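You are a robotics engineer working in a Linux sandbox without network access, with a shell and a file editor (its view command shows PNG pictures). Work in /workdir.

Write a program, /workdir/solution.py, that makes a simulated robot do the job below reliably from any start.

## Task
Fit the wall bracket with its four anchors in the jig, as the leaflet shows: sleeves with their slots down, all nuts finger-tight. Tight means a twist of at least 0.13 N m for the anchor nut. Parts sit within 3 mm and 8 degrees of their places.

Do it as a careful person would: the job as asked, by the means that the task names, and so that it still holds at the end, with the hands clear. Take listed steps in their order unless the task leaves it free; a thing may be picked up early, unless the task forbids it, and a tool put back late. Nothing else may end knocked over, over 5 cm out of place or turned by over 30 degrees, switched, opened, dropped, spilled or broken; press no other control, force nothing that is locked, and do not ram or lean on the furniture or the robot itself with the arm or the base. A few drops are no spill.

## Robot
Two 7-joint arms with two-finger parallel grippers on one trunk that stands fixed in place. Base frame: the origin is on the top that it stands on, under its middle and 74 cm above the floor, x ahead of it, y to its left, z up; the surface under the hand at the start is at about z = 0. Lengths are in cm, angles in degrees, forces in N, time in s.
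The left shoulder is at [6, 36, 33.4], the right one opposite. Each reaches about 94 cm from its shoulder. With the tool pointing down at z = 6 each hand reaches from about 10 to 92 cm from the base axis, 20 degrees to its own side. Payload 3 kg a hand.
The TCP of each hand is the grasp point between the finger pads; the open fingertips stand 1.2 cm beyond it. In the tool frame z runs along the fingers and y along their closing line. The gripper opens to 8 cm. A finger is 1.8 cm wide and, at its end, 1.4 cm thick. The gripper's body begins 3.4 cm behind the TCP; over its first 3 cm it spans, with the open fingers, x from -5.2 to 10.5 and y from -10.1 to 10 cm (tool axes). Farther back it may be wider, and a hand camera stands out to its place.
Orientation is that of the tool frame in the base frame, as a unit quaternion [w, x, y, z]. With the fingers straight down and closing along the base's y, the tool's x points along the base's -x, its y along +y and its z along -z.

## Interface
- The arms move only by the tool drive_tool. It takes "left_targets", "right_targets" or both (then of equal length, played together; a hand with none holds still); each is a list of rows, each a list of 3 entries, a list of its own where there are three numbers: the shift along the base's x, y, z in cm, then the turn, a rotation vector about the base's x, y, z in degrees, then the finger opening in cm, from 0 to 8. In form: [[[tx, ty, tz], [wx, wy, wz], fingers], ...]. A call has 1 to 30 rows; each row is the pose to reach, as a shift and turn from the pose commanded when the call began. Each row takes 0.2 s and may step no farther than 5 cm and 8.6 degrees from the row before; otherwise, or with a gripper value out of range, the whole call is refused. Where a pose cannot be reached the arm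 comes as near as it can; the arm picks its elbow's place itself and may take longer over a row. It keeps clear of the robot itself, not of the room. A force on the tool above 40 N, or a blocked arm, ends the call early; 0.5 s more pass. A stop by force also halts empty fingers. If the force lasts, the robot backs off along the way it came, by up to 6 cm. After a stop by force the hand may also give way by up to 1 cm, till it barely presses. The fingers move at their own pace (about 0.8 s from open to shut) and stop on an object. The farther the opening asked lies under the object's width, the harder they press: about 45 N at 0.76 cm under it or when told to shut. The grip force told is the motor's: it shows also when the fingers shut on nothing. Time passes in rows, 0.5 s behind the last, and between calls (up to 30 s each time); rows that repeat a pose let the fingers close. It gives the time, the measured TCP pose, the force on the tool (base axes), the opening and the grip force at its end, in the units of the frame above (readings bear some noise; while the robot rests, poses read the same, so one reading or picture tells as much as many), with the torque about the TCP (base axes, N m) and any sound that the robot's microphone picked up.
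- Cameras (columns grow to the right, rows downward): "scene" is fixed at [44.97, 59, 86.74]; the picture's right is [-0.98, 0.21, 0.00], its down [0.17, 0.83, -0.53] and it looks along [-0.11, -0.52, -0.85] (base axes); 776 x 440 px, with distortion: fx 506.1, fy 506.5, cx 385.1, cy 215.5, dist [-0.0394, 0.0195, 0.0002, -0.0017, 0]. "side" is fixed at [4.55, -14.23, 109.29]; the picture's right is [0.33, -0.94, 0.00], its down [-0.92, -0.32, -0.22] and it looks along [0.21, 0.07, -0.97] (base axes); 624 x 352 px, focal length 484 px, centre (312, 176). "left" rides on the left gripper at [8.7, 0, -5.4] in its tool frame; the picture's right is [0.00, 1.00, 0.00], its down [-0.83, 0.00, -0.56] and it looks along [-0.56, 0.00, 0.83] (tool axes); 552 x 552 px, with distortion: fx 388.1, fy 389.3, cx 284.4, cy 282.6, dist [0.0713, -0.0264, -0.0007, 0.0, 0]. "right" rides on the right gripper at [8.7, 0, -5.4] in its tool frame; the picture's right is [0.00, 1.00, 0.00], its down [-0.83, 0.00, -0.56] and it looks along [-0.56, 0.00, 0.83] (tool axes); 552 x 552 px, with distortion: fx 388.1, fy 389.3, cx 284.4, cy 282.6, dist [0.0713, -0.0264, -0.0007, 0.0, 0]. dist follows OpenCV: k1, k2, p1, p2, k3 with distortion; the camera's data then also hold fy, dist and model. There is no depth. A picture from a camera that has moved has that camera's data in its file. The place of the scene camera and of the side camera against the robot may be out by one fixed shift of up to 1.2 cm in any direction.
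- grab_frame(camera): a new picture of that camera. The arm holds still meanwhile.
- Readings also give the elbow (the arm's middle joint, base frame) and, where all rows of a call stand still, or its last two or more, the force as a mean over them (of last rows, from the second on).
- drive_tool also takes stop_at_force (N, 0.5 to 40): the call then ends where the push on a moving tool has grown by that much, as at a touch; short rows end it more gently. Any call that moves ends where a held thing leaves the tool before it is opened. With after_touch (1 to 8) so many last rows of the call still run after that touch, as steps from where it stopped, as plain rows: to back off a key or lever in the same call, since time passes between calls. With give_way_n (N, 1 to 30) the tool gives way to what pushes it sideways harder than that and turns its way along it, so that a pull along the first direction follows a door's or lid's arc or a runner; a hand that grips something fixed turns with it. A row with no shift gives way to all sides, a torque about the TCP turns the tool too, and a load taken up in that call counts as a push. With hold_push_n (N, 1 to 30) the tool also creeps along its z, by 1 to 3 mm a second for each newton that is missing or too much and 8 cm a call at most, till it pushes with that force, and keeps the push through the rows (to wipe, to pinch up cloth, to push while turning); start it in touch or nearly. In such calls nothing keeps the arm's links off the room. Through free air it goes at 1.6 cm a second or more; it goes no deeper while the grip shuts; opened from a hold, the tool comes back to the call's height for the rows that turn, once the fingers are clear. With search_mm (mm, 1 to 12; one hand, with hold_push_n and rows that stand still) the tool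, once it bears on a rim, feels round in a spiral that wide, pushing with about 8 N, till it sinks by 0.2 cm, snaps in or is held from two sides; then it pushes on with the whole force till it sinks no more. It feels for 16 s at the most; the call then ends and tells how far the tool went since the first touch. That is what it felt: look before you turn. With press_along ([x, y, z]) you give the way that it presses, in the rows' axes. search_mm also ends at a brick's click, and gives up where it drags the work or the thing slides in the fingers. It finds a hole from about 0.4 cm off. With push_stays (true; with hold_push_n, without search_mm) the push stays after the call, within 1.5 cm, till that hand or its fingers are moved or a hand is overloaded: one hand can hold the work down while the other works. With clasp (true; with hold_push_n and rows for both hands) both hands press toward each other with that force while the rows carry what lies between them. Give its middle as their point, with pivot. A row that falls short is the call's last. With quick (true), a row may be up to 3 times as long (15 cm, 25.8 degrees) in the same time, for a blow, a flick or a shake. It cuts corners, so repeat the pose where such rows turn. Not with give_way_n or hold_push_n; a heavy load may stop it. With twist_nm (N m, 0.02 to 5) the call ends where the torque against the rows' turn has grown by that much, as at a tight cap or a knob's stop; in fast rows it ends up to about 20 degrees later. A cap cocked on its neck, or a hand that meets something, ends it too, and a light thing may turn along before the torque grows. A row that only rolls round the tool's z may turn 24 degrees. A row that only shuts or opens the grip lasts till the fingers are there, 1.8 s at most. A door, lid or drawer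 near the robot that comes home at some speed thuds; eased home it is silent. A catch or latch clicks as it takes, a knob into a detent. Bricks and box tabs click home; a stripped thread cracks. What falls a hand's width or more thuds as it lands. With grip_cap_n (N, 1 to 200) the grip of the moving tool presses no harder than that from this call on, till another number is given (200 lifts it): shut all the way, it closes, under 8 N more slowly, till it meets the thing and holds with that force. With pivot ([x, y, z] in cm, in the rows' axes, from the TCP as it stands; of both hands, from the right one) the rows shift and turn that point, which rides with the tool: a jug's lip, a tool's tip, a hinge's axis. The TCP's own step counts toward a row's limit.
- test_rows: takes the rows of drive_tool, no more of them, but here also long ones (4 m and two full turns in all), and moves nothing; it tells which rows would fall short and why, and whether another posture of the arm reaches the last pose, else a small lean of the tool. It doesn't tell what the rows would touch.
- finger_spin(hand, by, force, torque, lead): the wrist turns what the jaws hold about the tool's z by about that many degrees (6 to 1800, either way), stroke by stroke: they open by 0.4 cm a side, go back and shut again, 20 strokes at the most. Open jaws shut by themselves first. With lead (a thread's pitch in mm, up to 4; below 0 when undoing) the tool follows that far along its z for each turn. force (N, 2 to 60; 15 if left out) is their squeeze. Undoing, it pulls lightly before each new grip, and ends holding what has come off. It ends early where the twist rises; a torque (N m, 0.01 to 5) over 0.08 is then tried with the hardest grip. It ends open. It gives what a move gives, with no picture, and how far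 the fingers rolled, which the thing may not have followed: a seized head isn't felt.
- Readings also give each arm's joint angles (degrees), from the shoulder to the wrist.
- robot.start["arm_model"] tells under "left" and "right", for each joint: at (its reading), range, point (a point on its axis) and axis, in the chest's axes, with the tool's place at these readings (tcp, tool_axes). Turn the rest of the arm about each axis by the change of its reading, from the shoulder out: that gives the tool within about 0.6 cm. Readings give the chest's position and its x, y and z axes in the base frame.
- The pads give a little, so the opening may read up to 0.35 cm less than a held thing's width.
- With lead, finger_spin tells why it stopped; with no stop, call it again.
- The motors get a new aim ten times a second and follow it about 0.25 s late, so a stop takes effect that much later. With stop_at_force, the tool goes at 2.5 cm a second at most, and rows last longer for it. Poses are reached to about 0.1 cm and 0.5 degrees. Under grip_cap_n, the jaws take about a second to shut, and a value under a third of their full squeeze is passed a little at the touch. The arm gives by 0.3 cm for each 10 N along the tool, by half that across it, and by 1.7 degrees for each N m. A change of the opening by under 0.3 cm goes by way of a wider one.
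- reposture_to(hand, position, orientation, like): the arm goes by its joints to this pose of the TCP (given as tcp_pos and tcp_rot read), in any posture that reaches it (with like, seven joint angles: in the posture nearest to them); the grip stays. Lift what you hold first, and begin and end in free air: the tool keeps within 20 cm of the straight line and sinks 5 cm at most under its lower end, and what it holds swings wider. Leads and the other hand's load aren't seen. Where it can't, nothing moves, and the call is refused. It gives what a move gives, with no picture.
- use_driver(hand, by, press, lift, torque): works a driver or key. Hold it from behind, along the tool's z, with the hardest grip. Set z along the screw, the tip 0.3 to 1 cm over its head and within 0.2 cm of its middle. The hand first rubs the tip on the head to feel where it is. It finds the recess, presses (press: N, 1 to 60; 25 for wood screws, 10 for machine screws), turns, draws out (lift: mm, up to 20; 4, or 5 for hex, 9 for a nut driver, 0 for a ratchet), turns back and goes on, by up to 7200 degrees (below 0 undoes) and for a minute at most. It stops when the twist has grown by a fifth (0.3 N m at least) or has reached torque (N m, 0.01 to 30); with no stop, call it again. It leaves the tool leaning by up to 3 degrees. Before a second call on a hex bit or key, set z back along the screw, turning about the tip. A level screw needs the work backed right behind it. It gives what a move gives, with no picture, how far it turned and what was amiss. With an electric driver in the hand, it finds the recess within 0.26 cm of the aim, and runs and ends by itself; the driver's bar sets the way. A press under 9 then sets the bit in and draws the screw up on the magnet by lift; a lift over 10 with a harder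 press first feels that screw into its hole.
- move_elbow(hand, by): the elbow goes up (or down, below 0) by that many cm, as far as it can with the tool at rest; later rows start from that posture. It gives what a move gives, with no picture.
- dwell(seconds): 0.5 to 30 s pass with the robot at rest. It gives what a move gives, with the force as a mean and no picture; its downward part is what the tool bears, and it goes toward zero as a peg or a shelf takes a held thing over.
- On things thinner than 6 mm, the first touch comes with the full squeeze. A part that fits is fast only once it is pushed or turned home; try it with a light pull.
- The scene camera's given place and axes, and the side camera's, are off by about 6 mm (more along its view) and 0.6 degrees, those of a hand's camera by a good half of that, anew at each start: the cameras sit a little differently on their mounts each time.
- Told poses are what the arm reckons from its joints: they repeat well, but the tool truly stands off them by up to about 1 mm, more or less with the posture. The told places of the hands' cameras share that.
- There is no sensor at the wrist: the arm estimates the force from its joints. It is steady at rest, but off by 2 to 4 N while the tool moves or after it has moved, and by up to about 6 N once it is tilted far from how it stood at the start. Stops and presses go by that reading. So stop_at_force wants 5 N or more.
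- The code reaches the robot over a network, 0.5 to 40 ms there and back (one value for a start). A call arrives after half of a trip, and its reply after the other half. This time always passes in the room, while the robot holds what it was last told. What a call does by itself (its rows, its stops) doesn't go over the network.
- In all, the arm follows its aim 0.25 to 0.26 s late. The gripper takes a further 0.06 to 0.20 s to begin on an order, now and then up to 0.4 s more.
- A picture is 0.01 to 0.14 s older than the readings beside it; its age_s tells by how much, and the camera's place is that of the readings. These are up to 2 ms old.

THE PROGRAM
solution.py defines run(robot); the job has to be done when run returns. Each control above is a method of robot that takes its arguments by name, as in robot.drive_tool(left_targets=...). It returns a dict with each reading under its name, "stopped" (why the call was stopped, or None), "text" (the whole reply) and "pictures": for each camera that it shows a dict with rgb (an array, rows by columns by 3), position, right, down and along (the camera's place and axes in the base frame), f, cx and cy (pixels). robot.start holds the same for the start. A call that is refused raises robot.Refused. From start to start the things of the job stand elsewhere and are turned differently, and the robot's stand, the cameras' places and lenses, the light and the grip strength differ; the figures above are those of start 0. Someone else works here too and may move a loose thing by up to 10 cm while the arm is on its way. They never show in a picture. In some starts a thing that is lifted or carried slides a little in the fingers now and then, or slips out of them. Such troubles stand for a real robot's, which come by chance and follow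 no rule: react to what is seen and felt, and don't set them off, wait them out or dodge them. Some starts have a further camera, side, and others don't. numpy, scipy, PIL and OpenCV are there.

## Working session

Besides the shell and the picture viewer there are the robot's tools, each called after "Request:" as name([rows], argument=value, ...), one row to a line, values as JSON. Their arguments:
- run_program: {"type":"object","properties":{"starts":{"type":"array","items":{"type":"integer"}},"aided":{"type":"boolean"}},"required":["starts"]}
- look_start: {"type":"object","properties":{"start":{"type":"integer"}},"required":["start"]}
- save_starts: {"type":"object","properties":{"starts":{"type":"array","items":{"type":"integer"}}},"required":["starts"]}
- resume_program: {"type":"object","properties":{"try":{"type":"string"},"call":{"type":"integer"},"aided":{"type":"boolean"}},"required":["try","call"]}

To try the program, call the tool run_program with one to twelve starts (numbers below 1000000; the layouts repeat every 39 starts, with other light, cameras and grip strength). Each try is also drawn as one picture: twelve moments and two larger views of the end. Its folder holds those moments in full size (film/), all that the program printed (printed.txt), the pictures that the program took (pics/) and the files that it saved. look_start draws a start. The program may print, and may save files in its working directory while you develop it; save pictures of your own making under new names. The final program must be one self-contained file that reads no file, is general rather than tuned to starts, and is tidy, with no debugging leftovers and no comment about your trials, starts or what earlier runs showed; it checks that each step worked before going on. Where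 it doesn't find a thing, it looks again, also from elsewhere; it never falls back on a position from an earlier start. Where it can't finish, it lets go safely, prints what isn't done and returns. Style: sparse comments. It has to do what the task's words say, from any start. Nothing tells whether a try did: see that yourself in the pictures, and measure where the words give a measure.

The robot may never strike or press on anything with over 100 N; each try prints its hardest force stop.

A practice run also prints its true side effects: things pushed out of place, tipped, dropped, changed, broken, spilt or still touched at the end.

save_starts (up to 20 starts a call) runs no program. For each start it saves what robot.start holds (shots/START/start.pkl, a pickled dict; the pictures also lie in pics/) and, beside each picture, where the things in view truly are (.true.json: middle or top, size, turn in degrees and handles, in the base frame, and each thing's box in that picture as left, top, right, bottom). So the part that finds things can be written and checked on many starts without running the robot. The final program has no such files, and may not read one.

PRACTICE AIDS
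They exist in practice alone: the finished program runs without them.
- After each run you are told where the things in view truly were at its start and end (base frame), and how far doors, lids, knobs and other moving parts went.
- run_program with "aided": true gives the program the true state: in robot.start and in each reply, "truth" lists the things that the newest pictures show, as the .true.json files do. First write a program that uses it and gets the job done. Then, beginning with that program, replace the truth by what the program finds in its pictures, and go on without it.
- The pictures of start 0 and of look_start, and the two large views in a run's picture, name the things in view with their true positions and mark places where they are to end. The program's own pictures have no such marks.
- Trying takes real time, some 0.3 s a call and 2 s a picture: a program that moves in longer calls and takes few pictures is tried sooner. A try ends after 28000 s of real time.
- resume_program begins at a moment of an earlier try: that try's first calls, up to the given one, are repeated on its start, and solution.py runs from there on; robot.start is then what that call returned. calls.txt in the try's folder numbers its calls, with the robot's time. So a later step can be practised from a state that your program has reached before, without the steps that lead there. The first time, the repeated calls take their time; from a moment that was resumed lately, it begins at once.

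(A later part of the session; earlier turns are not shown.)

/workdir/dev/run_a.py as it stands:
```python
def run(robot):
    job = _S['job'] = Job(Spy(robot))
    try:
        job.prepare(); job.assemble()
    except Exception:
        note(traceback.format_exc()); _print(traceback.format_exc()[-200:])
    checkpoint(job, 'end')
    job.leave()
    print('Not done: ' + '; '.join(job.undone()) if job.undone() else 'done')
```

View /workdir/dev/v.png

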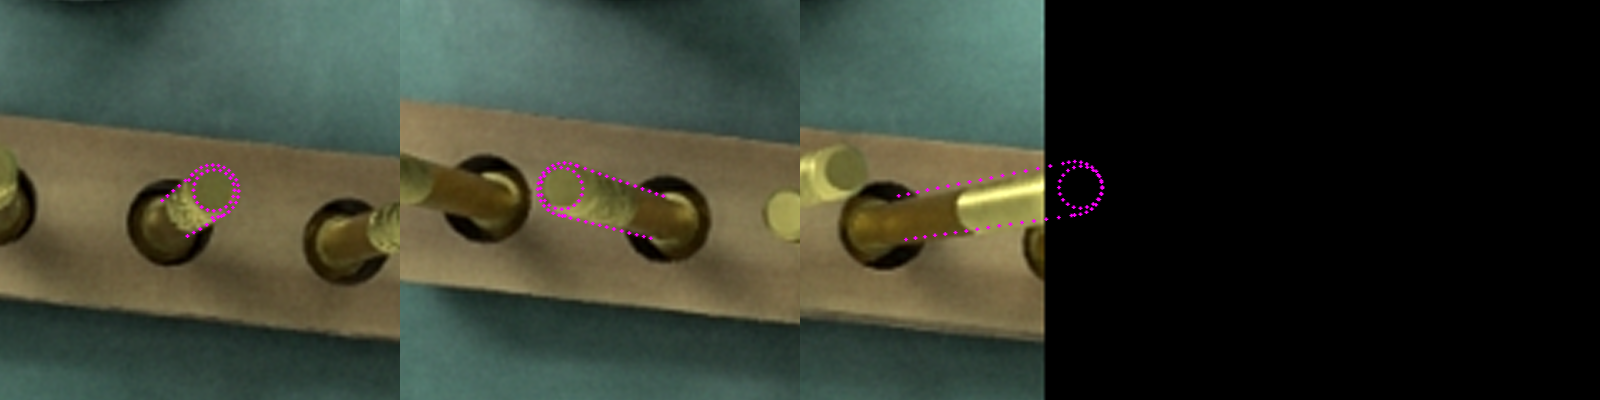

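```bash
cd /workdir/dev; wc -l p*.py tail.py run_a.py; cat mk.sh; cat p1.py p2.py
```

```text
    99 p1.py
   447 p2.py
   312 p3.py
   306 p4.py
   350 p5.py
   649 p6.py
    11 p7.py
    50 tail.py
     9 run_a.py
  2233 total
#!/bin/sh
cd /workdir/dev; cat p1.py p2.py p3.py p4.py p5.py p6.py tail.py ${1:-run_a.py} > ../solution.py; python3 -c "import ast;ast.parse(open('/workdir/solution.py').read())"; python3 -m pyflakes ../solution.py 2>/dev/null | head
"""Fits the wall bracket with its four anchors in the jig. Lengths in cm, angles in degrees."""
import itertools
from collections import namedtuple

import cv2
import numpy as np
from scipy.ndimage import map_coordinates, maximum_filter
from scipy.spatial import cKDTree
from scipy.spatial.transform import Rotation

HANDS = ('left', 'right')
EX, EY, UP = np.eye(3)


class Trouble(Exception):
    """A step did not work out."""


class Unreached(Trouble):
    """The arm fell short of a pose."""


def turn(axis, angle):
    return cv2.Rodrigues(np.radians(np.multiply(axis, angle, dtype=float)))[0]


def rz(angle):
    return turn(UP, angle)


def rotvec(R):
    return Rotation.from_matrix(R).as_rotvec(degrees=True)


def tool(yaw, pitch=0.0):
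    """Fingers down; a positive pitch leans them toward the camera's side."""
    return rz(yaw) @ turn(EY, pitch) @ np.diag([-1.0, 1.0, -1.0])


def wrap(angle, period=360.0):
    return (angle + period / 2) % period - period / 2


def heading(v):
    return np.degrees(np.arctan2(v[..., 1], v[..., 0]))


def norm(v):
    return np.linalg.norm(v, axis=-1)


def unit(v):
    return v / np.maximum(norm(v), 1e-9)[..., None]


def at_height(p, z):
    return np.array([p[0], p[1], z], float)


class Kinematics:
    """One arm's forward and inverse kinematics, for many postures at once."""

    def __init__(self, model, origin, axes):
        self.at = np.array(model['at'], float)
        self.low, self.high = np.array(model['range'], float).T
        self.points = np.array(model['point']) @ axes + origin
        self.axes = unit(np.array(model['axis']) @ axes)
        self.tcp = np.array(model['tcp']) @ axes + origin
        self.rot = Rotation.from_matrix((np.array(model['tool_axes']) @ axes).T).as_matrix()
        self.skew = np.array([np.cross(np.eye(3), a) for a in self.axes])
        self.base = self.points[0]

    def forward(self, q):
        """Tool position and rotation, and each joint's point and axis."""
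        d = np.radians(np.atleast_2d(q) - self.at)
        R, t = np.tile(np.eye(3), (len(d), 1, 1)), np.zeros((len(d), 3))
        points, axes = [], []
        for j, K in enumerate(self.skew):
            points.append(R @ self.points[j] + t)
            axes.append(R @ self.axes[j])
            R = R @ (np.eye(3) + np.sin(d[:, j, None, None]) * K + (1 - np.cos(d[:, j, None, None])) * (K @ K))
            t = points[-1] - R @ self.points[j]
        return R @ self.tcp + t, R @ self.rot, np.stack(points, 1), np.stack(axes, 1)

    def solve(self, p, R, seed, rounds=14, margin=3.0):
        """Postures near the seeds that reach the poses, and whether they do."""
        q = np.array(np.broadcast_to(seed, (len(p), 7)), float)
        low, high = self.low + margin, self.high - margin
        free = np.ones(q.shape)
        for k in range(rounds + 1):
            pos, rot, points, axes = self.forward(q)
            miss = np.c_[(p - pos) / 25, np.radians(rotvec(R @ rot.transpose(0, 2, 1)))]
            if k == rounds or norm(miss).max() < 2e-4:
                return q, norm(miss) < 4e-3
            J = np.concatenate([np.cross(axes, pos[:, None] - points) / 25, axes], 2) * free[..., None]
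            step = np.degrees(J @ np.linalg.solve(J.transpose(0, 2, 1) @ J + 1e-3 * np.eye(6), miss[..., None]))[..., 0]
            q += step * np.minimum(1, 35 / np.abs(step).max(1, keepdims=True).clip(1e-9))
            free = np.where((q < low) | (q > high), 0.05, 1.0)
            q = q.clip(low, high)


CAMERA_AT = np.array([8.68, 0.0, -5.42])
CAMERA_AXES = np.array([[0, -0.8263, -0.5632], [1, 0, 0], [0, -0.5632, 0.8263]])
CLOSE_RANGE_TRIM = np.array([0, 0.06, 0, 0, 0, 0])
TABLE_COLOUR = np.array([88.0, 125.0, 114.0])


class Mount:
    """How a hand camera truly sits (shift and turn in its own axes), and its colour cast."""

    def __init__(self):
        self.offset = np.zeros(6)
        self.gain = np.ones(3, np.float32)


class View:
    """A picture of a hand camera with its geometry."""

    def __init__(self, picture, tcp, gap, mount):
        self.rgb, self.tcp, self.gap, self.mount = picture['rgb'], tcp, gap, mount
        told = np.array([picture['right'], picture['down'], picture['along']]).T
        self.rot = Rotation.from_matrix(told @ CAMERA_AXES.T).as_matrix()
        self.focal = np.array([picture['f'], picture.get('fy', picture['f'])])
        self.centre = np.array([picture['cx'], picture['cy']])
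        self.dist = np.array(picture.get('dist', np.zeros(5)), float)
        self.size = np.array(self.rgb.shape[1::-1])
        self.update()

    def update(self):
        told = self.rot @ CAMERA_AXES
        self.pos = self.tcp + self.rot @ CAMERA_AT + told @ self.mount.offset[:3]
        self.axes = told @ turn(self.mount.offset[3:], 1)

    def project(self, points):
        q = (points - self.pos) @ self.axes
        x, y = (np.clip(q[..., k] / np.maximum(q[..., 2], 0.5), -1.2, 1.2) for k in (0, 1))
        r, (k1, k2, p1, p2) = x * x + y * y, self.dist[:4]
        g = 1 + k1 * r + k2 * r * r
        bent = [x * g + 2 * p1 * x * y + p2 * (r + 2 * x * x), y * g + p1 * (r + 2 * y * y) + 2 * p2 * x * y]
        return np.stack(bent, -1) * self.focal + self.centre

    def image(self):
        return self.rgb.astype(np.float32) * self.mount.gain

    def open_area(self, pad=0.45):
        """Mask of the pixels that the fingers leave free."""
        mask = np.ones(self.size[::-1], np.uint8)
        for side in (-1, 1):
            inner = self.gap / 2 - pad / 2
            for span in (((1.0 + pad, inner, 1.7 + pad), (-0.9, inner, 1.7 + pad)),
                         ((-0.4, inner + 0.8, 1.0 + pad), (-3.4, inner + 0.8, 2.4 + pad))):
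                corners = [[x, side * (y0 + y), z] for z, y0, w in span for y in (0, w) for x in (-1.0, 1.0)]
                pixels = self.project(self.tcp + np.array(corners) @ self.rot.T)
                cv2.fillConvexPoly(mask, cv2.convexHull(pixels.astype(np.int32)), 0)
        mask[[0, 1, -2, -1]] = mask[:, [0, 1, -2, -1]] = 0
        return mask

    def flatten(self, grid, z):
        """The picture as seen from above on the level z, and where it holds."""
        coarse = self.project(np.dstack([grid.coarse, np.full(grid.coarse.shape[:2], z)])).astype(np.float32)
        pixels = cv2.resize(coarse, None, fx=grid.STRIDE, fy=grid.STRIDE)[grid.crop]
        valid = cv2.remap(self.open_area(), pixels, None, cv2.INTER_NEAREST)
        return cv2.remap(self.image(), pixels, None, cv2.INTER_LINEAR), valid


class Grid:
    """A raster on the table: rows along x, columns along y."""
    STRIDE = 8

    def __init__(self, low, high, scale):
        self.low, self.scale = np.array(low, float), scale
        self.shape = tuple(np.ceil((np.array(high) - low) * scale).astype(int))
        n, k = self.STRIDE, [np.arange(-1, s // self.STRIDE + 2) for s in self.shape]
        self.coarse = self.place(np.dstack(np.meshgrid(*k, indexing='ij')) * n + (n - 1) / 2)
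        self.crop = np.s_[n:n + self.shape[0], n:n + self.shape[1]]

    def place(self, cell):
        return self.low + np.asarray(cell) / self.scale

    def places(self):
        return self.place(np.moveaxis(np.indices(self.shape), 0, -1))

    def cell(self, p):
        return (np.asarray(p)[..., :2] - self.low) * self.scale

    def read(self, raster, p):
        return map_coordinates(raster, np.moveaxis(self.cell(p), -1, 0), order=1)


def balance(views):
    """Sets a camera's colour gain by the table's green."""
    pixels = np.concatenate([v.rgb[:380:4, ::4].reshape(-1, 3) for v in views]).astype(np.float32) + 1
    green = (pixels[:, 1] + pixels[:, 2]) / 2 / pixels[:, 0]
    table = pixels[(green > np.percentile(green, 60)) & (green < np.percentile(green, 95))]
    views[0].mount.gain = (TABLE_COLOUR / np.median(table, 0)).astype(np.float32)


# Part sizes. A part's own z runs along its axis, from its lower end as it is fitted.
DECK, RAIL = 1.2, 2.0
JIG_HALF, SOCKET_RADIUS, SOCKET_TOP = np.array([6.1, 8.88]), 1.84, 2.2
CORNERS = np.array([[3.2, 5.2, 0], [3.2, -5.2, 0], [-3.2, 5.2, 0], [-3.2, -5.2, 0]])
CROSSWISE = (0, 3, 1, 2)
PLATE_HALF, PLATE_TOP, LUG_TOP = np.array([4.8, 7.0]), 0.4, 4.6
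LENGTH = {'bolt': 9.4, 'sleeve': 6.0, 'bracket': LUG_TOP, 'washer': 0.25, 'nut': 1.0}
RADIUS = {'bolt': 0.6, 'sleeve': 0.8, 'bracket': 1.65, 'washer': 1.3, 'nut': 0.95}
SEAT = {'bolt': DECK, 'sleeve': 2.8, 'bracket': 8.8, 'washer': 9.2, 'nut': 9.45}
TIP = DECK + LENGTH['bolt']
BLANK = 2


def edge(points, along, outward, sign):
    """Edge samples; sign is 1 where the outer side is the brighter one, 0 where that is unknown, BLANK on a plain face."""
    n = len(points)
    return np.c_[points, np.broadcast_to(along, (n, 3)), np.broadcast_to(outward, (n, 3)), np.broadcast_to(sign, n)]


def line(a, b, outward, sign=0, n=8):
    a, b = np.array(a, float), np.array(b, float)
    return edge(a + np.outer((np.arange(n) + 0.5) / n, b - a), unit(b - a), outward, sign)


def around(n, start=0.0):
    angle = np.radians(start + np.arange(n) * 360 / n)
    return np.c_[np.cos(angle), np.sin(angle), np.zeros(n)]


def circle(radius, z, sign=0, n=32, centre=(0, 0, 0)):
    out = around(n)
    return edge(out * radius + at_height(centre, z), np.cross(UP, out), out, sign)


def faces(edges, eye, by=0.0):
    """Which edge samples lie on the side that is turned to the eye."""
    return (unit(eye - edges[:, :3]) * edges[:, 6:9]).sum(1) > by


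def rim(radius, low, high, eye, sign=0, n=32, centre=(0, 0, 0)):
    """The two arcs that bound a cylinder as seen from above."""
    top, foot = circle(radius, high, sign, n, centre), circle(radius, low, sign, n, centre)
    return np.where(faces(top, eye)[:, None], foot, top)


def flanks(radius, low, high, eye, n=12):
    far = max(norm(eye[:2]), 1e-6)
    if far < radius * 1.6:
        return np.zeros((0, 10))
    outs = [rz(heading(eye) + s * np.degrees(np.arccos(radius / far))) @ EX for s in (-1, 1)]
    n = int(np.clip(2.5 * n * far / norm(eye - high * UP), 3, n))
    return np.vstack([line(o * radius + low * UP, o * radius + high * UP, o, 0, n) for o in outs])


def slab(half, top, eye, sign, n):
    out = []
    for k, s in itertools.product((0, 1), (-1, 1)):
        normal, run = s * np.eye(3)[k], 0.92 * half[1 - k] * np.eye(3)[1 - k]
        near = normal @ eye > half[k]
        middle = normal * half[k] + UP * (0 if near else top)
        if not (near and sign < 0):
            out.append(line(middle - run, middle + run, normal, sign, n))
    return np.vstack(out)


def barrel(radius, low, high, eye):
    ends = [circle(radius, z, 0, 28) for z in (low, high)]
    ends = [end if shown else end[faces(end, eye)] for end, shown in zip(ends, (eye[2] < low, eye[2] > high))]
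    return np.vstack(ends + [flanks(radius, low, high, eye, int(2 * (high - low)) + 1)])


def bore(radius, low, high, eye, sign=0):
    if low - 0.15 * norm(eye) < eye[2] < high + 0.15 * norm(eye):
        return np.zeros((0, 10))
    return circle(radius, high if eye[2] > high else low, sign, 28)


def hexagon(low, high, eye, n=5):
    """The bounds of a hex prism whose flats face along its x."""
    out, normals = [], around(6)
    near = normals @ eye > 0.95
    for k, normal in enumerate(normals):
        run = 0.42 * np.cross(UP, normal)
        for z, shown in ((low, eye[2] < low), (high, eye[2] > high)):
            if near[k] or shown:
                out.append(line(0.95 * normal + z * UP - run, 0.95 * normal + z * UP + run, normal, 0, n))
        if near[k] or near[k - 1]:
            corner, count = unit(normal + normals[k - 1]), 1 + int(6 * norm(unit(eye)[:2]) ** 2)
            out.append(line(1.09 * corner + (low + 0.1) * UP, 1.09 * corner + (high - 0.1) * UP, corner, 0, count))
    return np.vstack(out)


def jig_edges(eye):
    rings = [rim(SOCKET_RADIUS, DECK, SOCKET_TOP, eye, 1, 40, c) for c in CORNERS]
    return np.vstack(rings + [slab(JIG_HALF, DECK, eye, -1, 24)])


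def tip_edges(eye, low=8.3):
    """The threaded end of a bolt."""
    shoulder, sides, ray = circle(0.59, 9.22, 0, 28), flanks(0.59, low, 9.22, eye, 8), eye - 9.4 * UP
    if ray[2] < 0:
        return np.vstack([shoulder[faces(shoulder, eye)], sides])
    plain = [circle(0.25, 9.4, BLANK, 10), circle(0.1, 9.4, BLANK, 6)] if norm(ray) < min(24, 1.6 * ray[2]) else []
    return np.vstack([circle(0.46, 9.4, 0, 20), shoulder[~faces(shoulder, eye, 0.1)], sides, *plain])


def head_edges(eye):
    """A bolt's head, as far as the shank leaves it in sight."""
    head = hexagon(0.15, 0.8, eye)
    ray = eye - head[:, :3]
    share = -(head[:, :2] * ray[:, :2]).sum(1) / (ray[:, :2] ** 2).sum(1)
    nearest = head[:, :3] + ray * np.clip(share, 0, 9.4 / max(eye[2], 9.4))[:, None]
    return head[norm(nearest[:, :2]) > np.interp(nearest[:, 2], (0.78, 0.8, 2.2), (0, 0.85, 0.62))]


def bolt_edges(eye):
    return np.vstack([tip_edges(eye, 6.0), flanks(0.6, 2.2, 6.0, eye, 8), head_edges(eye)])


def stud_edges(eye):
    """A bolt whose head is sunk in a hole."""
    return np.vstack([tip_edges(eye, 6.0), flanks(0.6, 2.6, 6.0, eye, 8)])


def sleeve_edges(eye):
    return np.vstack([barrel(0.8, 0, 6, eye), bore(0.63, 0, 6, eye, 1)])


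def washer_outline(eye):
    return barrel(1.293, 0, 0.25, eye)


def washer_edges(eye):
    return np.vstack([washer_outline(eye), bore(0.65, 0, 0.25, eye)])


def nut_edges(eye):
    return np.vstack([hexagon(0, 1, eye), bore(0.6, 0, 1, eye)])


def bracket_edges(eye):
    holes = [rim(0.72, PLATE_TOP, 0, eye, -1, 20, c) for c in CORNERS]
    return np.vstack(holes + [slab(PLATE_HALF, PLATE_TOP, eye, 1, 24)])


EDGES = {'bolt': bolt_edges, 'sleeve': sleeve_edges, 'bracket': bracket_edges, 'washer': washer_edges, 'nut': nut_edges}


class Part:
    """A part's kind and pose, and how well the pictures bear it out."""

    def __init__(self, kind, pos, rot=np.eye(3), score=0.0):
        self.kind, self.pos, self.rot, self.score = kind, np.array(pos, float), rot, score
        self.axis = rot[:, 2]
        self.middle = self.pos + self.axis * LENGTH[kind] / 2
        self.top = self.pos + self.axis * LENGTH[kind]
        self.tilt = np.degrees(np.arccos(np.clip(self.axis[2], -1, 1)))
        self.lying = self.tilt > 50
        self.yaw = heading(self.axis if self.lying else rot[:, 0])

    @classmethod
    def centred(cls, kind, middle, rot, score=0.0):
        return cls(kind, middle - rot[:, 2] * LENGTH[kind] / 2, rot, score)

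    def carried(self, p, R):
        """This part, given in a frame, as seen from the frame in which that one has the pose p, R."""
        return Part(self.kind, p + R @ self.pos, R @ self.rot, self.score)


class Tracer:
    """Finds a model's edges in one view; with golden, only those that bound something of brass."""

    def __init__(self, view, hidden=None, golden=False):
        self.view, self.free = view, view.open_area()
        if hidden is not None:
            cv2.fillConvexPoly(self.free, cv2.convexHull(view.project(hidden).astype(np.int32)), 0)
        self.smooth = cv2.GaussianBlur(view.image(), (0, 0), 0.8)
        if golden:
            self.smooth = cv2.GaussianBlur(np.dstack([300 * np.clip(tints(view.image())[0], 0.02, 0.22)] * 3), (0, 0), 1.0)

    def shows(self, p):
        return self.sample(self.free, self.view.project(p + 1.2 * around(4))[None], cv2.INTER_NEAREST).all()

    def locate(self, edges, R, t):
        """Pixels of the edge samples, their outward normals, and which of them are in sight."""
        points = edges[:, :3] @ R.T + t
        pixels = self.view.project(points)
        run = unit(self.view.project(points + 0.01 * edges[:, 3:6] @ R.T) - pixels)
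        normals = run[:, ::-1] * [1, -1]
        outward = self.view.project(points + 0.01 * edges[:, 6:9] @ R.T) - pixels
        normals *= np.where((outward * normals).sum(1) < 0, -1, 1)[:, None]
        return pixels, normals, self.sample(self.free, pixels[:, None], cv2.INTER_NEAREST)[:, 0] > 0

    @staticmethod
    def sample(raster, pixels, how=cv2.INTER_LINEAR):
        return cv2.remap(raster, pixels.astype(np.float32), None, how)

    def step(self, pixels, normals, signs):
        """The contrast across each edge, for pixels of shape (edges, trials, 2)."""
        half = 0.5 * normals[:, None]
        change = self.sample(self.smooth, pixels + half) - self.sample(self.smooth, pixels - half)
        return np.where(np.abs(signs[:, None]) != 1, norm(change) / 1.73, change.mean(2) * signs[:, None])

    def score(self, edges, R, t, shifts):
        """How well the picture bears the model out at each shift (summed), and the number of samples."""
        if len(edges) < 4:
            return np.zeros(len(shifts)), 0
        pixels, normals, seen = self.locate(edges, R, t)
        if seen.sum() < 4:
            return np.zeros(len(shifts)), 0
        edges, pixels, normals = edges[seen], pixels[seen], normals[seen]
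        points = edges[:, :3] @ R.T + t
        slope = np.stack([self.view.project(points + 0.1 * axis) - pixels for axis in np.eye(3)], 1) * 10
        pixels = pixels[:, None] + shifts @ slope
        across = self.step(pixels, normals, edges[:, 9])
        along = self.step(pixels, normals[:, ::-1] * [1, -1], np.zeros(len(edges)))
        blank = edges[:, 9] == BLANK
        clean = np.maximum(np.where(blank[:, None], np.hypot(across, along) - 3, across - 0.8 * along - 0.5), 0)
        return np.where(blank, -1.5, 1) @ (clean / (clean + 4)), (~blank).sum()

    def trace(self, edges, R, t, reach):
        """The clearest edge within reach (pixels) of each sample, with its normal and weight."""
        pixels, normals, seen = self.locate(edges, R, t)
        offsets = np.arange(-reach, reach + 0.01, 0.25)
        contrast = self.step(pixels[:, None] + offsets[:, None] * normals[:, None], normals, edges[:, 9])
        contrast = cv2.GaussianBlur(contrast.astype(np.float32), (7, 1), 1.5)
        before, here, after = contrast[:, :-2], contrast[:, 1:-1], contrast[:, 2:]
        peaks = np.where((here >= before) & (here > after), here * (1 - 0.6 * (offsets[1:-1] / reach) ** 2), 0)
        best = np.arange(len(edges)), peaks.argmax(1)
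        a, b, c = before[best], here[best], after[best]
        offset = offsets[1:-1][best[1]] + 0.125 * (a - c) / np.minimum(a - 2 * b + c, -1e-6)
        strength = np.maximum(peaks[best] - 1.5, 0) * seen * (edges[:, 9] != BLANK)
        return pixels + offset.clip(-reach, reach)[:, None] * normals, normals, strength / (strength + 4)


def fit(tracers, model, place, guess, spread, reaches=(4, 2.5, 2), start=None):
    """Robust least squares of place(x, view) -> (R, t) on the traced edges; spread is each number's prior."""
    guess, spread = np.array(guess, float), np.array(spread, float)
    x = guess if start is None else np.array(start, float)
    for reach in reaches:
        marks = []
        for tracer in tracers:
            R, t = place(x, tracer.view)
            edges = model((tracer.view.pos - t) @ R)
            marks.append((tracer.view, edges[:, :3], *tracer.trace(edges, R, t, reach)))

        def misses(y):
            poses = ((view, *place(y, view), points, found, normals) for view, points, found, normals, _ in marks)
            return np.concatenate([((view.project(points @ R.T + t) - found) * normals).sum(1)
                                   for view, R, t, points, found, normals in poses])

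        miss, trust = misses(x), np.concatenate([mark[-1] for mark in marks])
        J = np.stack([(misses(x + 0.01 * step) - miss) / 0.01 for step in np.diag(spread)], 1)
        off, step = (x - guess) / spread, np.zeros(len(x))
        for _ in range(8):
            weighted = J.T * (trust / (1 + ((miss + J @ step) / max(0.5, reach / 3)) ** 2))
            step = -np.linalg.solve(weighted @ J + np.eye(len(x)), weighted @ miss + off)
        x = x + step * spread
    return x


def support(tracers, model, place, x, shifts=np.zeros((1, 3))):
    """The share of the model's outline that the pictures bear out, for each shift."""
    total, count, full = 0, 0, 0
    for tracer in tracers:
        R, t = place(x, tracer.view)
        edges = model((tracer.view.pos - t) @ R)
        score, seen = tracer.score(edges, R, t, shifts)
        total, count, full = total + score, count + seen, max(full, len(edges))
    return total / max(count, 0.6 * full, 1)


def upright(x, view=None):
    return rz(x[3]), np.array(x[:3])


def calibrate(views, jig):
    """Fits the jig's x, y, z and yaw together with the mount of the camera that took the views."""
    mount = views[0].mount

    def place(x, view):
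        mount.offset = x[4:]
        view.update()
        return upright(x)

    tracers = [Tracer(v) for v in views]
    x = fit(tracers, jig_edges, place, np.r_[jig, np.zeros(6)], [2, 2, 0.05, 5] + [0.5] * 6, (14, 10, 7, 4, 2.5, 2),
            np.r_[jig, mount.offset])
    score = support(tracers, jig_edges, place, x)[0]
    mount.offset = x[4:] + CLOSE_RANGE_TRIM
    return x[:4], score


def lattice(*spans):
    """All combinations of the steps within the reaches, given as (reach, step) for each axis."""
    steps = [np.arange(-round(reach / step), round(reach / step) + 1) * step for reach, step in spans]
    return np.array(list(itertools.product(*steps)))


def model_of(part):
    return stud_edges if part.kind == 'bolt' and not part.lying else EDGES[part.kind]


def seek(tracers, guesses, reach=0.4, model=None, close=False):
    """The guesses, each shifted to where the pictures bear it out best, the best one first."""
    step = 0.06 if close else max(0.08, reach / 6)
    shifts, out = lattice((reach, step), (reach, step), (0, 1)), []
    for part in guesses:
        scores = support(tracers, model or model_of(part), lambda x, view: (part.rot, part.pos), None, shifts)
        scores -= 0.08 * close * norm(shifts)
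        out.append(Part(part.kind, part.pos + shifts[scores.argmax()], part.rot, scores.max()))
    return sorted(out, key=lambda part: -part.score)


def refine(tracers, part, rise=0.05, lean=0.3, model=None):
    """Fits a part that is about known; rise and lean tell how free its height and its tilt are."""
    model = model or model_of(part)

    def place(x, view=None):
        R = turn(x[3:], 1) @ part.rot
        return R, part.middle + x[:3] - R[:, 2] * LENGTH[part.kind] / 2

    x = fit(tracers, model, place, np.zeros(6), [0.3, 0.3, rise, lean, lean, 8], (3.5, 2.5, 2))
    return Part(part.kind, *place(x)[::-1], support(tracers, model, place, x)[0])


def spun(part, angles):
    return [Part.centred(part.kind, part.middle, rz(a) @ part.rot) for a in angles]


def flipped(part):
    return Part.centred(part.kind, part.middle, part.rot @ turn(EX, 180), part.score)


def slot_side(tracers, sleeve):
    """Above zero where the sleeve's slots show at its own lower end, below where they show at the other."""
    total = 0.0
    for tracer in tracers:
        eye = (tracer.view.pos - sleeve.pos) @ sleeve.rot
        if norm(eye[:2]) < 0.3 * abs(eye[2] - 3):
            continue
        ring = 0.8 * around(90, heading(eye) - 64)[:33]
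        points = ring[:, None] + np.r_[np.linspace(0.3, 2.4, 12), np.linspace(3.6, 5.7, 12)][:, None] * UP
        pixels = tracer.view.project(points @ sleeve.rot.T + sleeve.pos)
        if tracer.sample(tracer.free, pixels, cv2.INTER_NEAREST).all():
            shade = np.median(np.log(tracer.sample(tracer.smooth, pixels).mean(2) + 10).reshape(-1, 2, 12), 2)
            dips = np.minimum(shade[:-8], shade[8:]) - shade[4:-4]
            total += dips[:, 0].max() - dips[:, 1].max()
    return total
```

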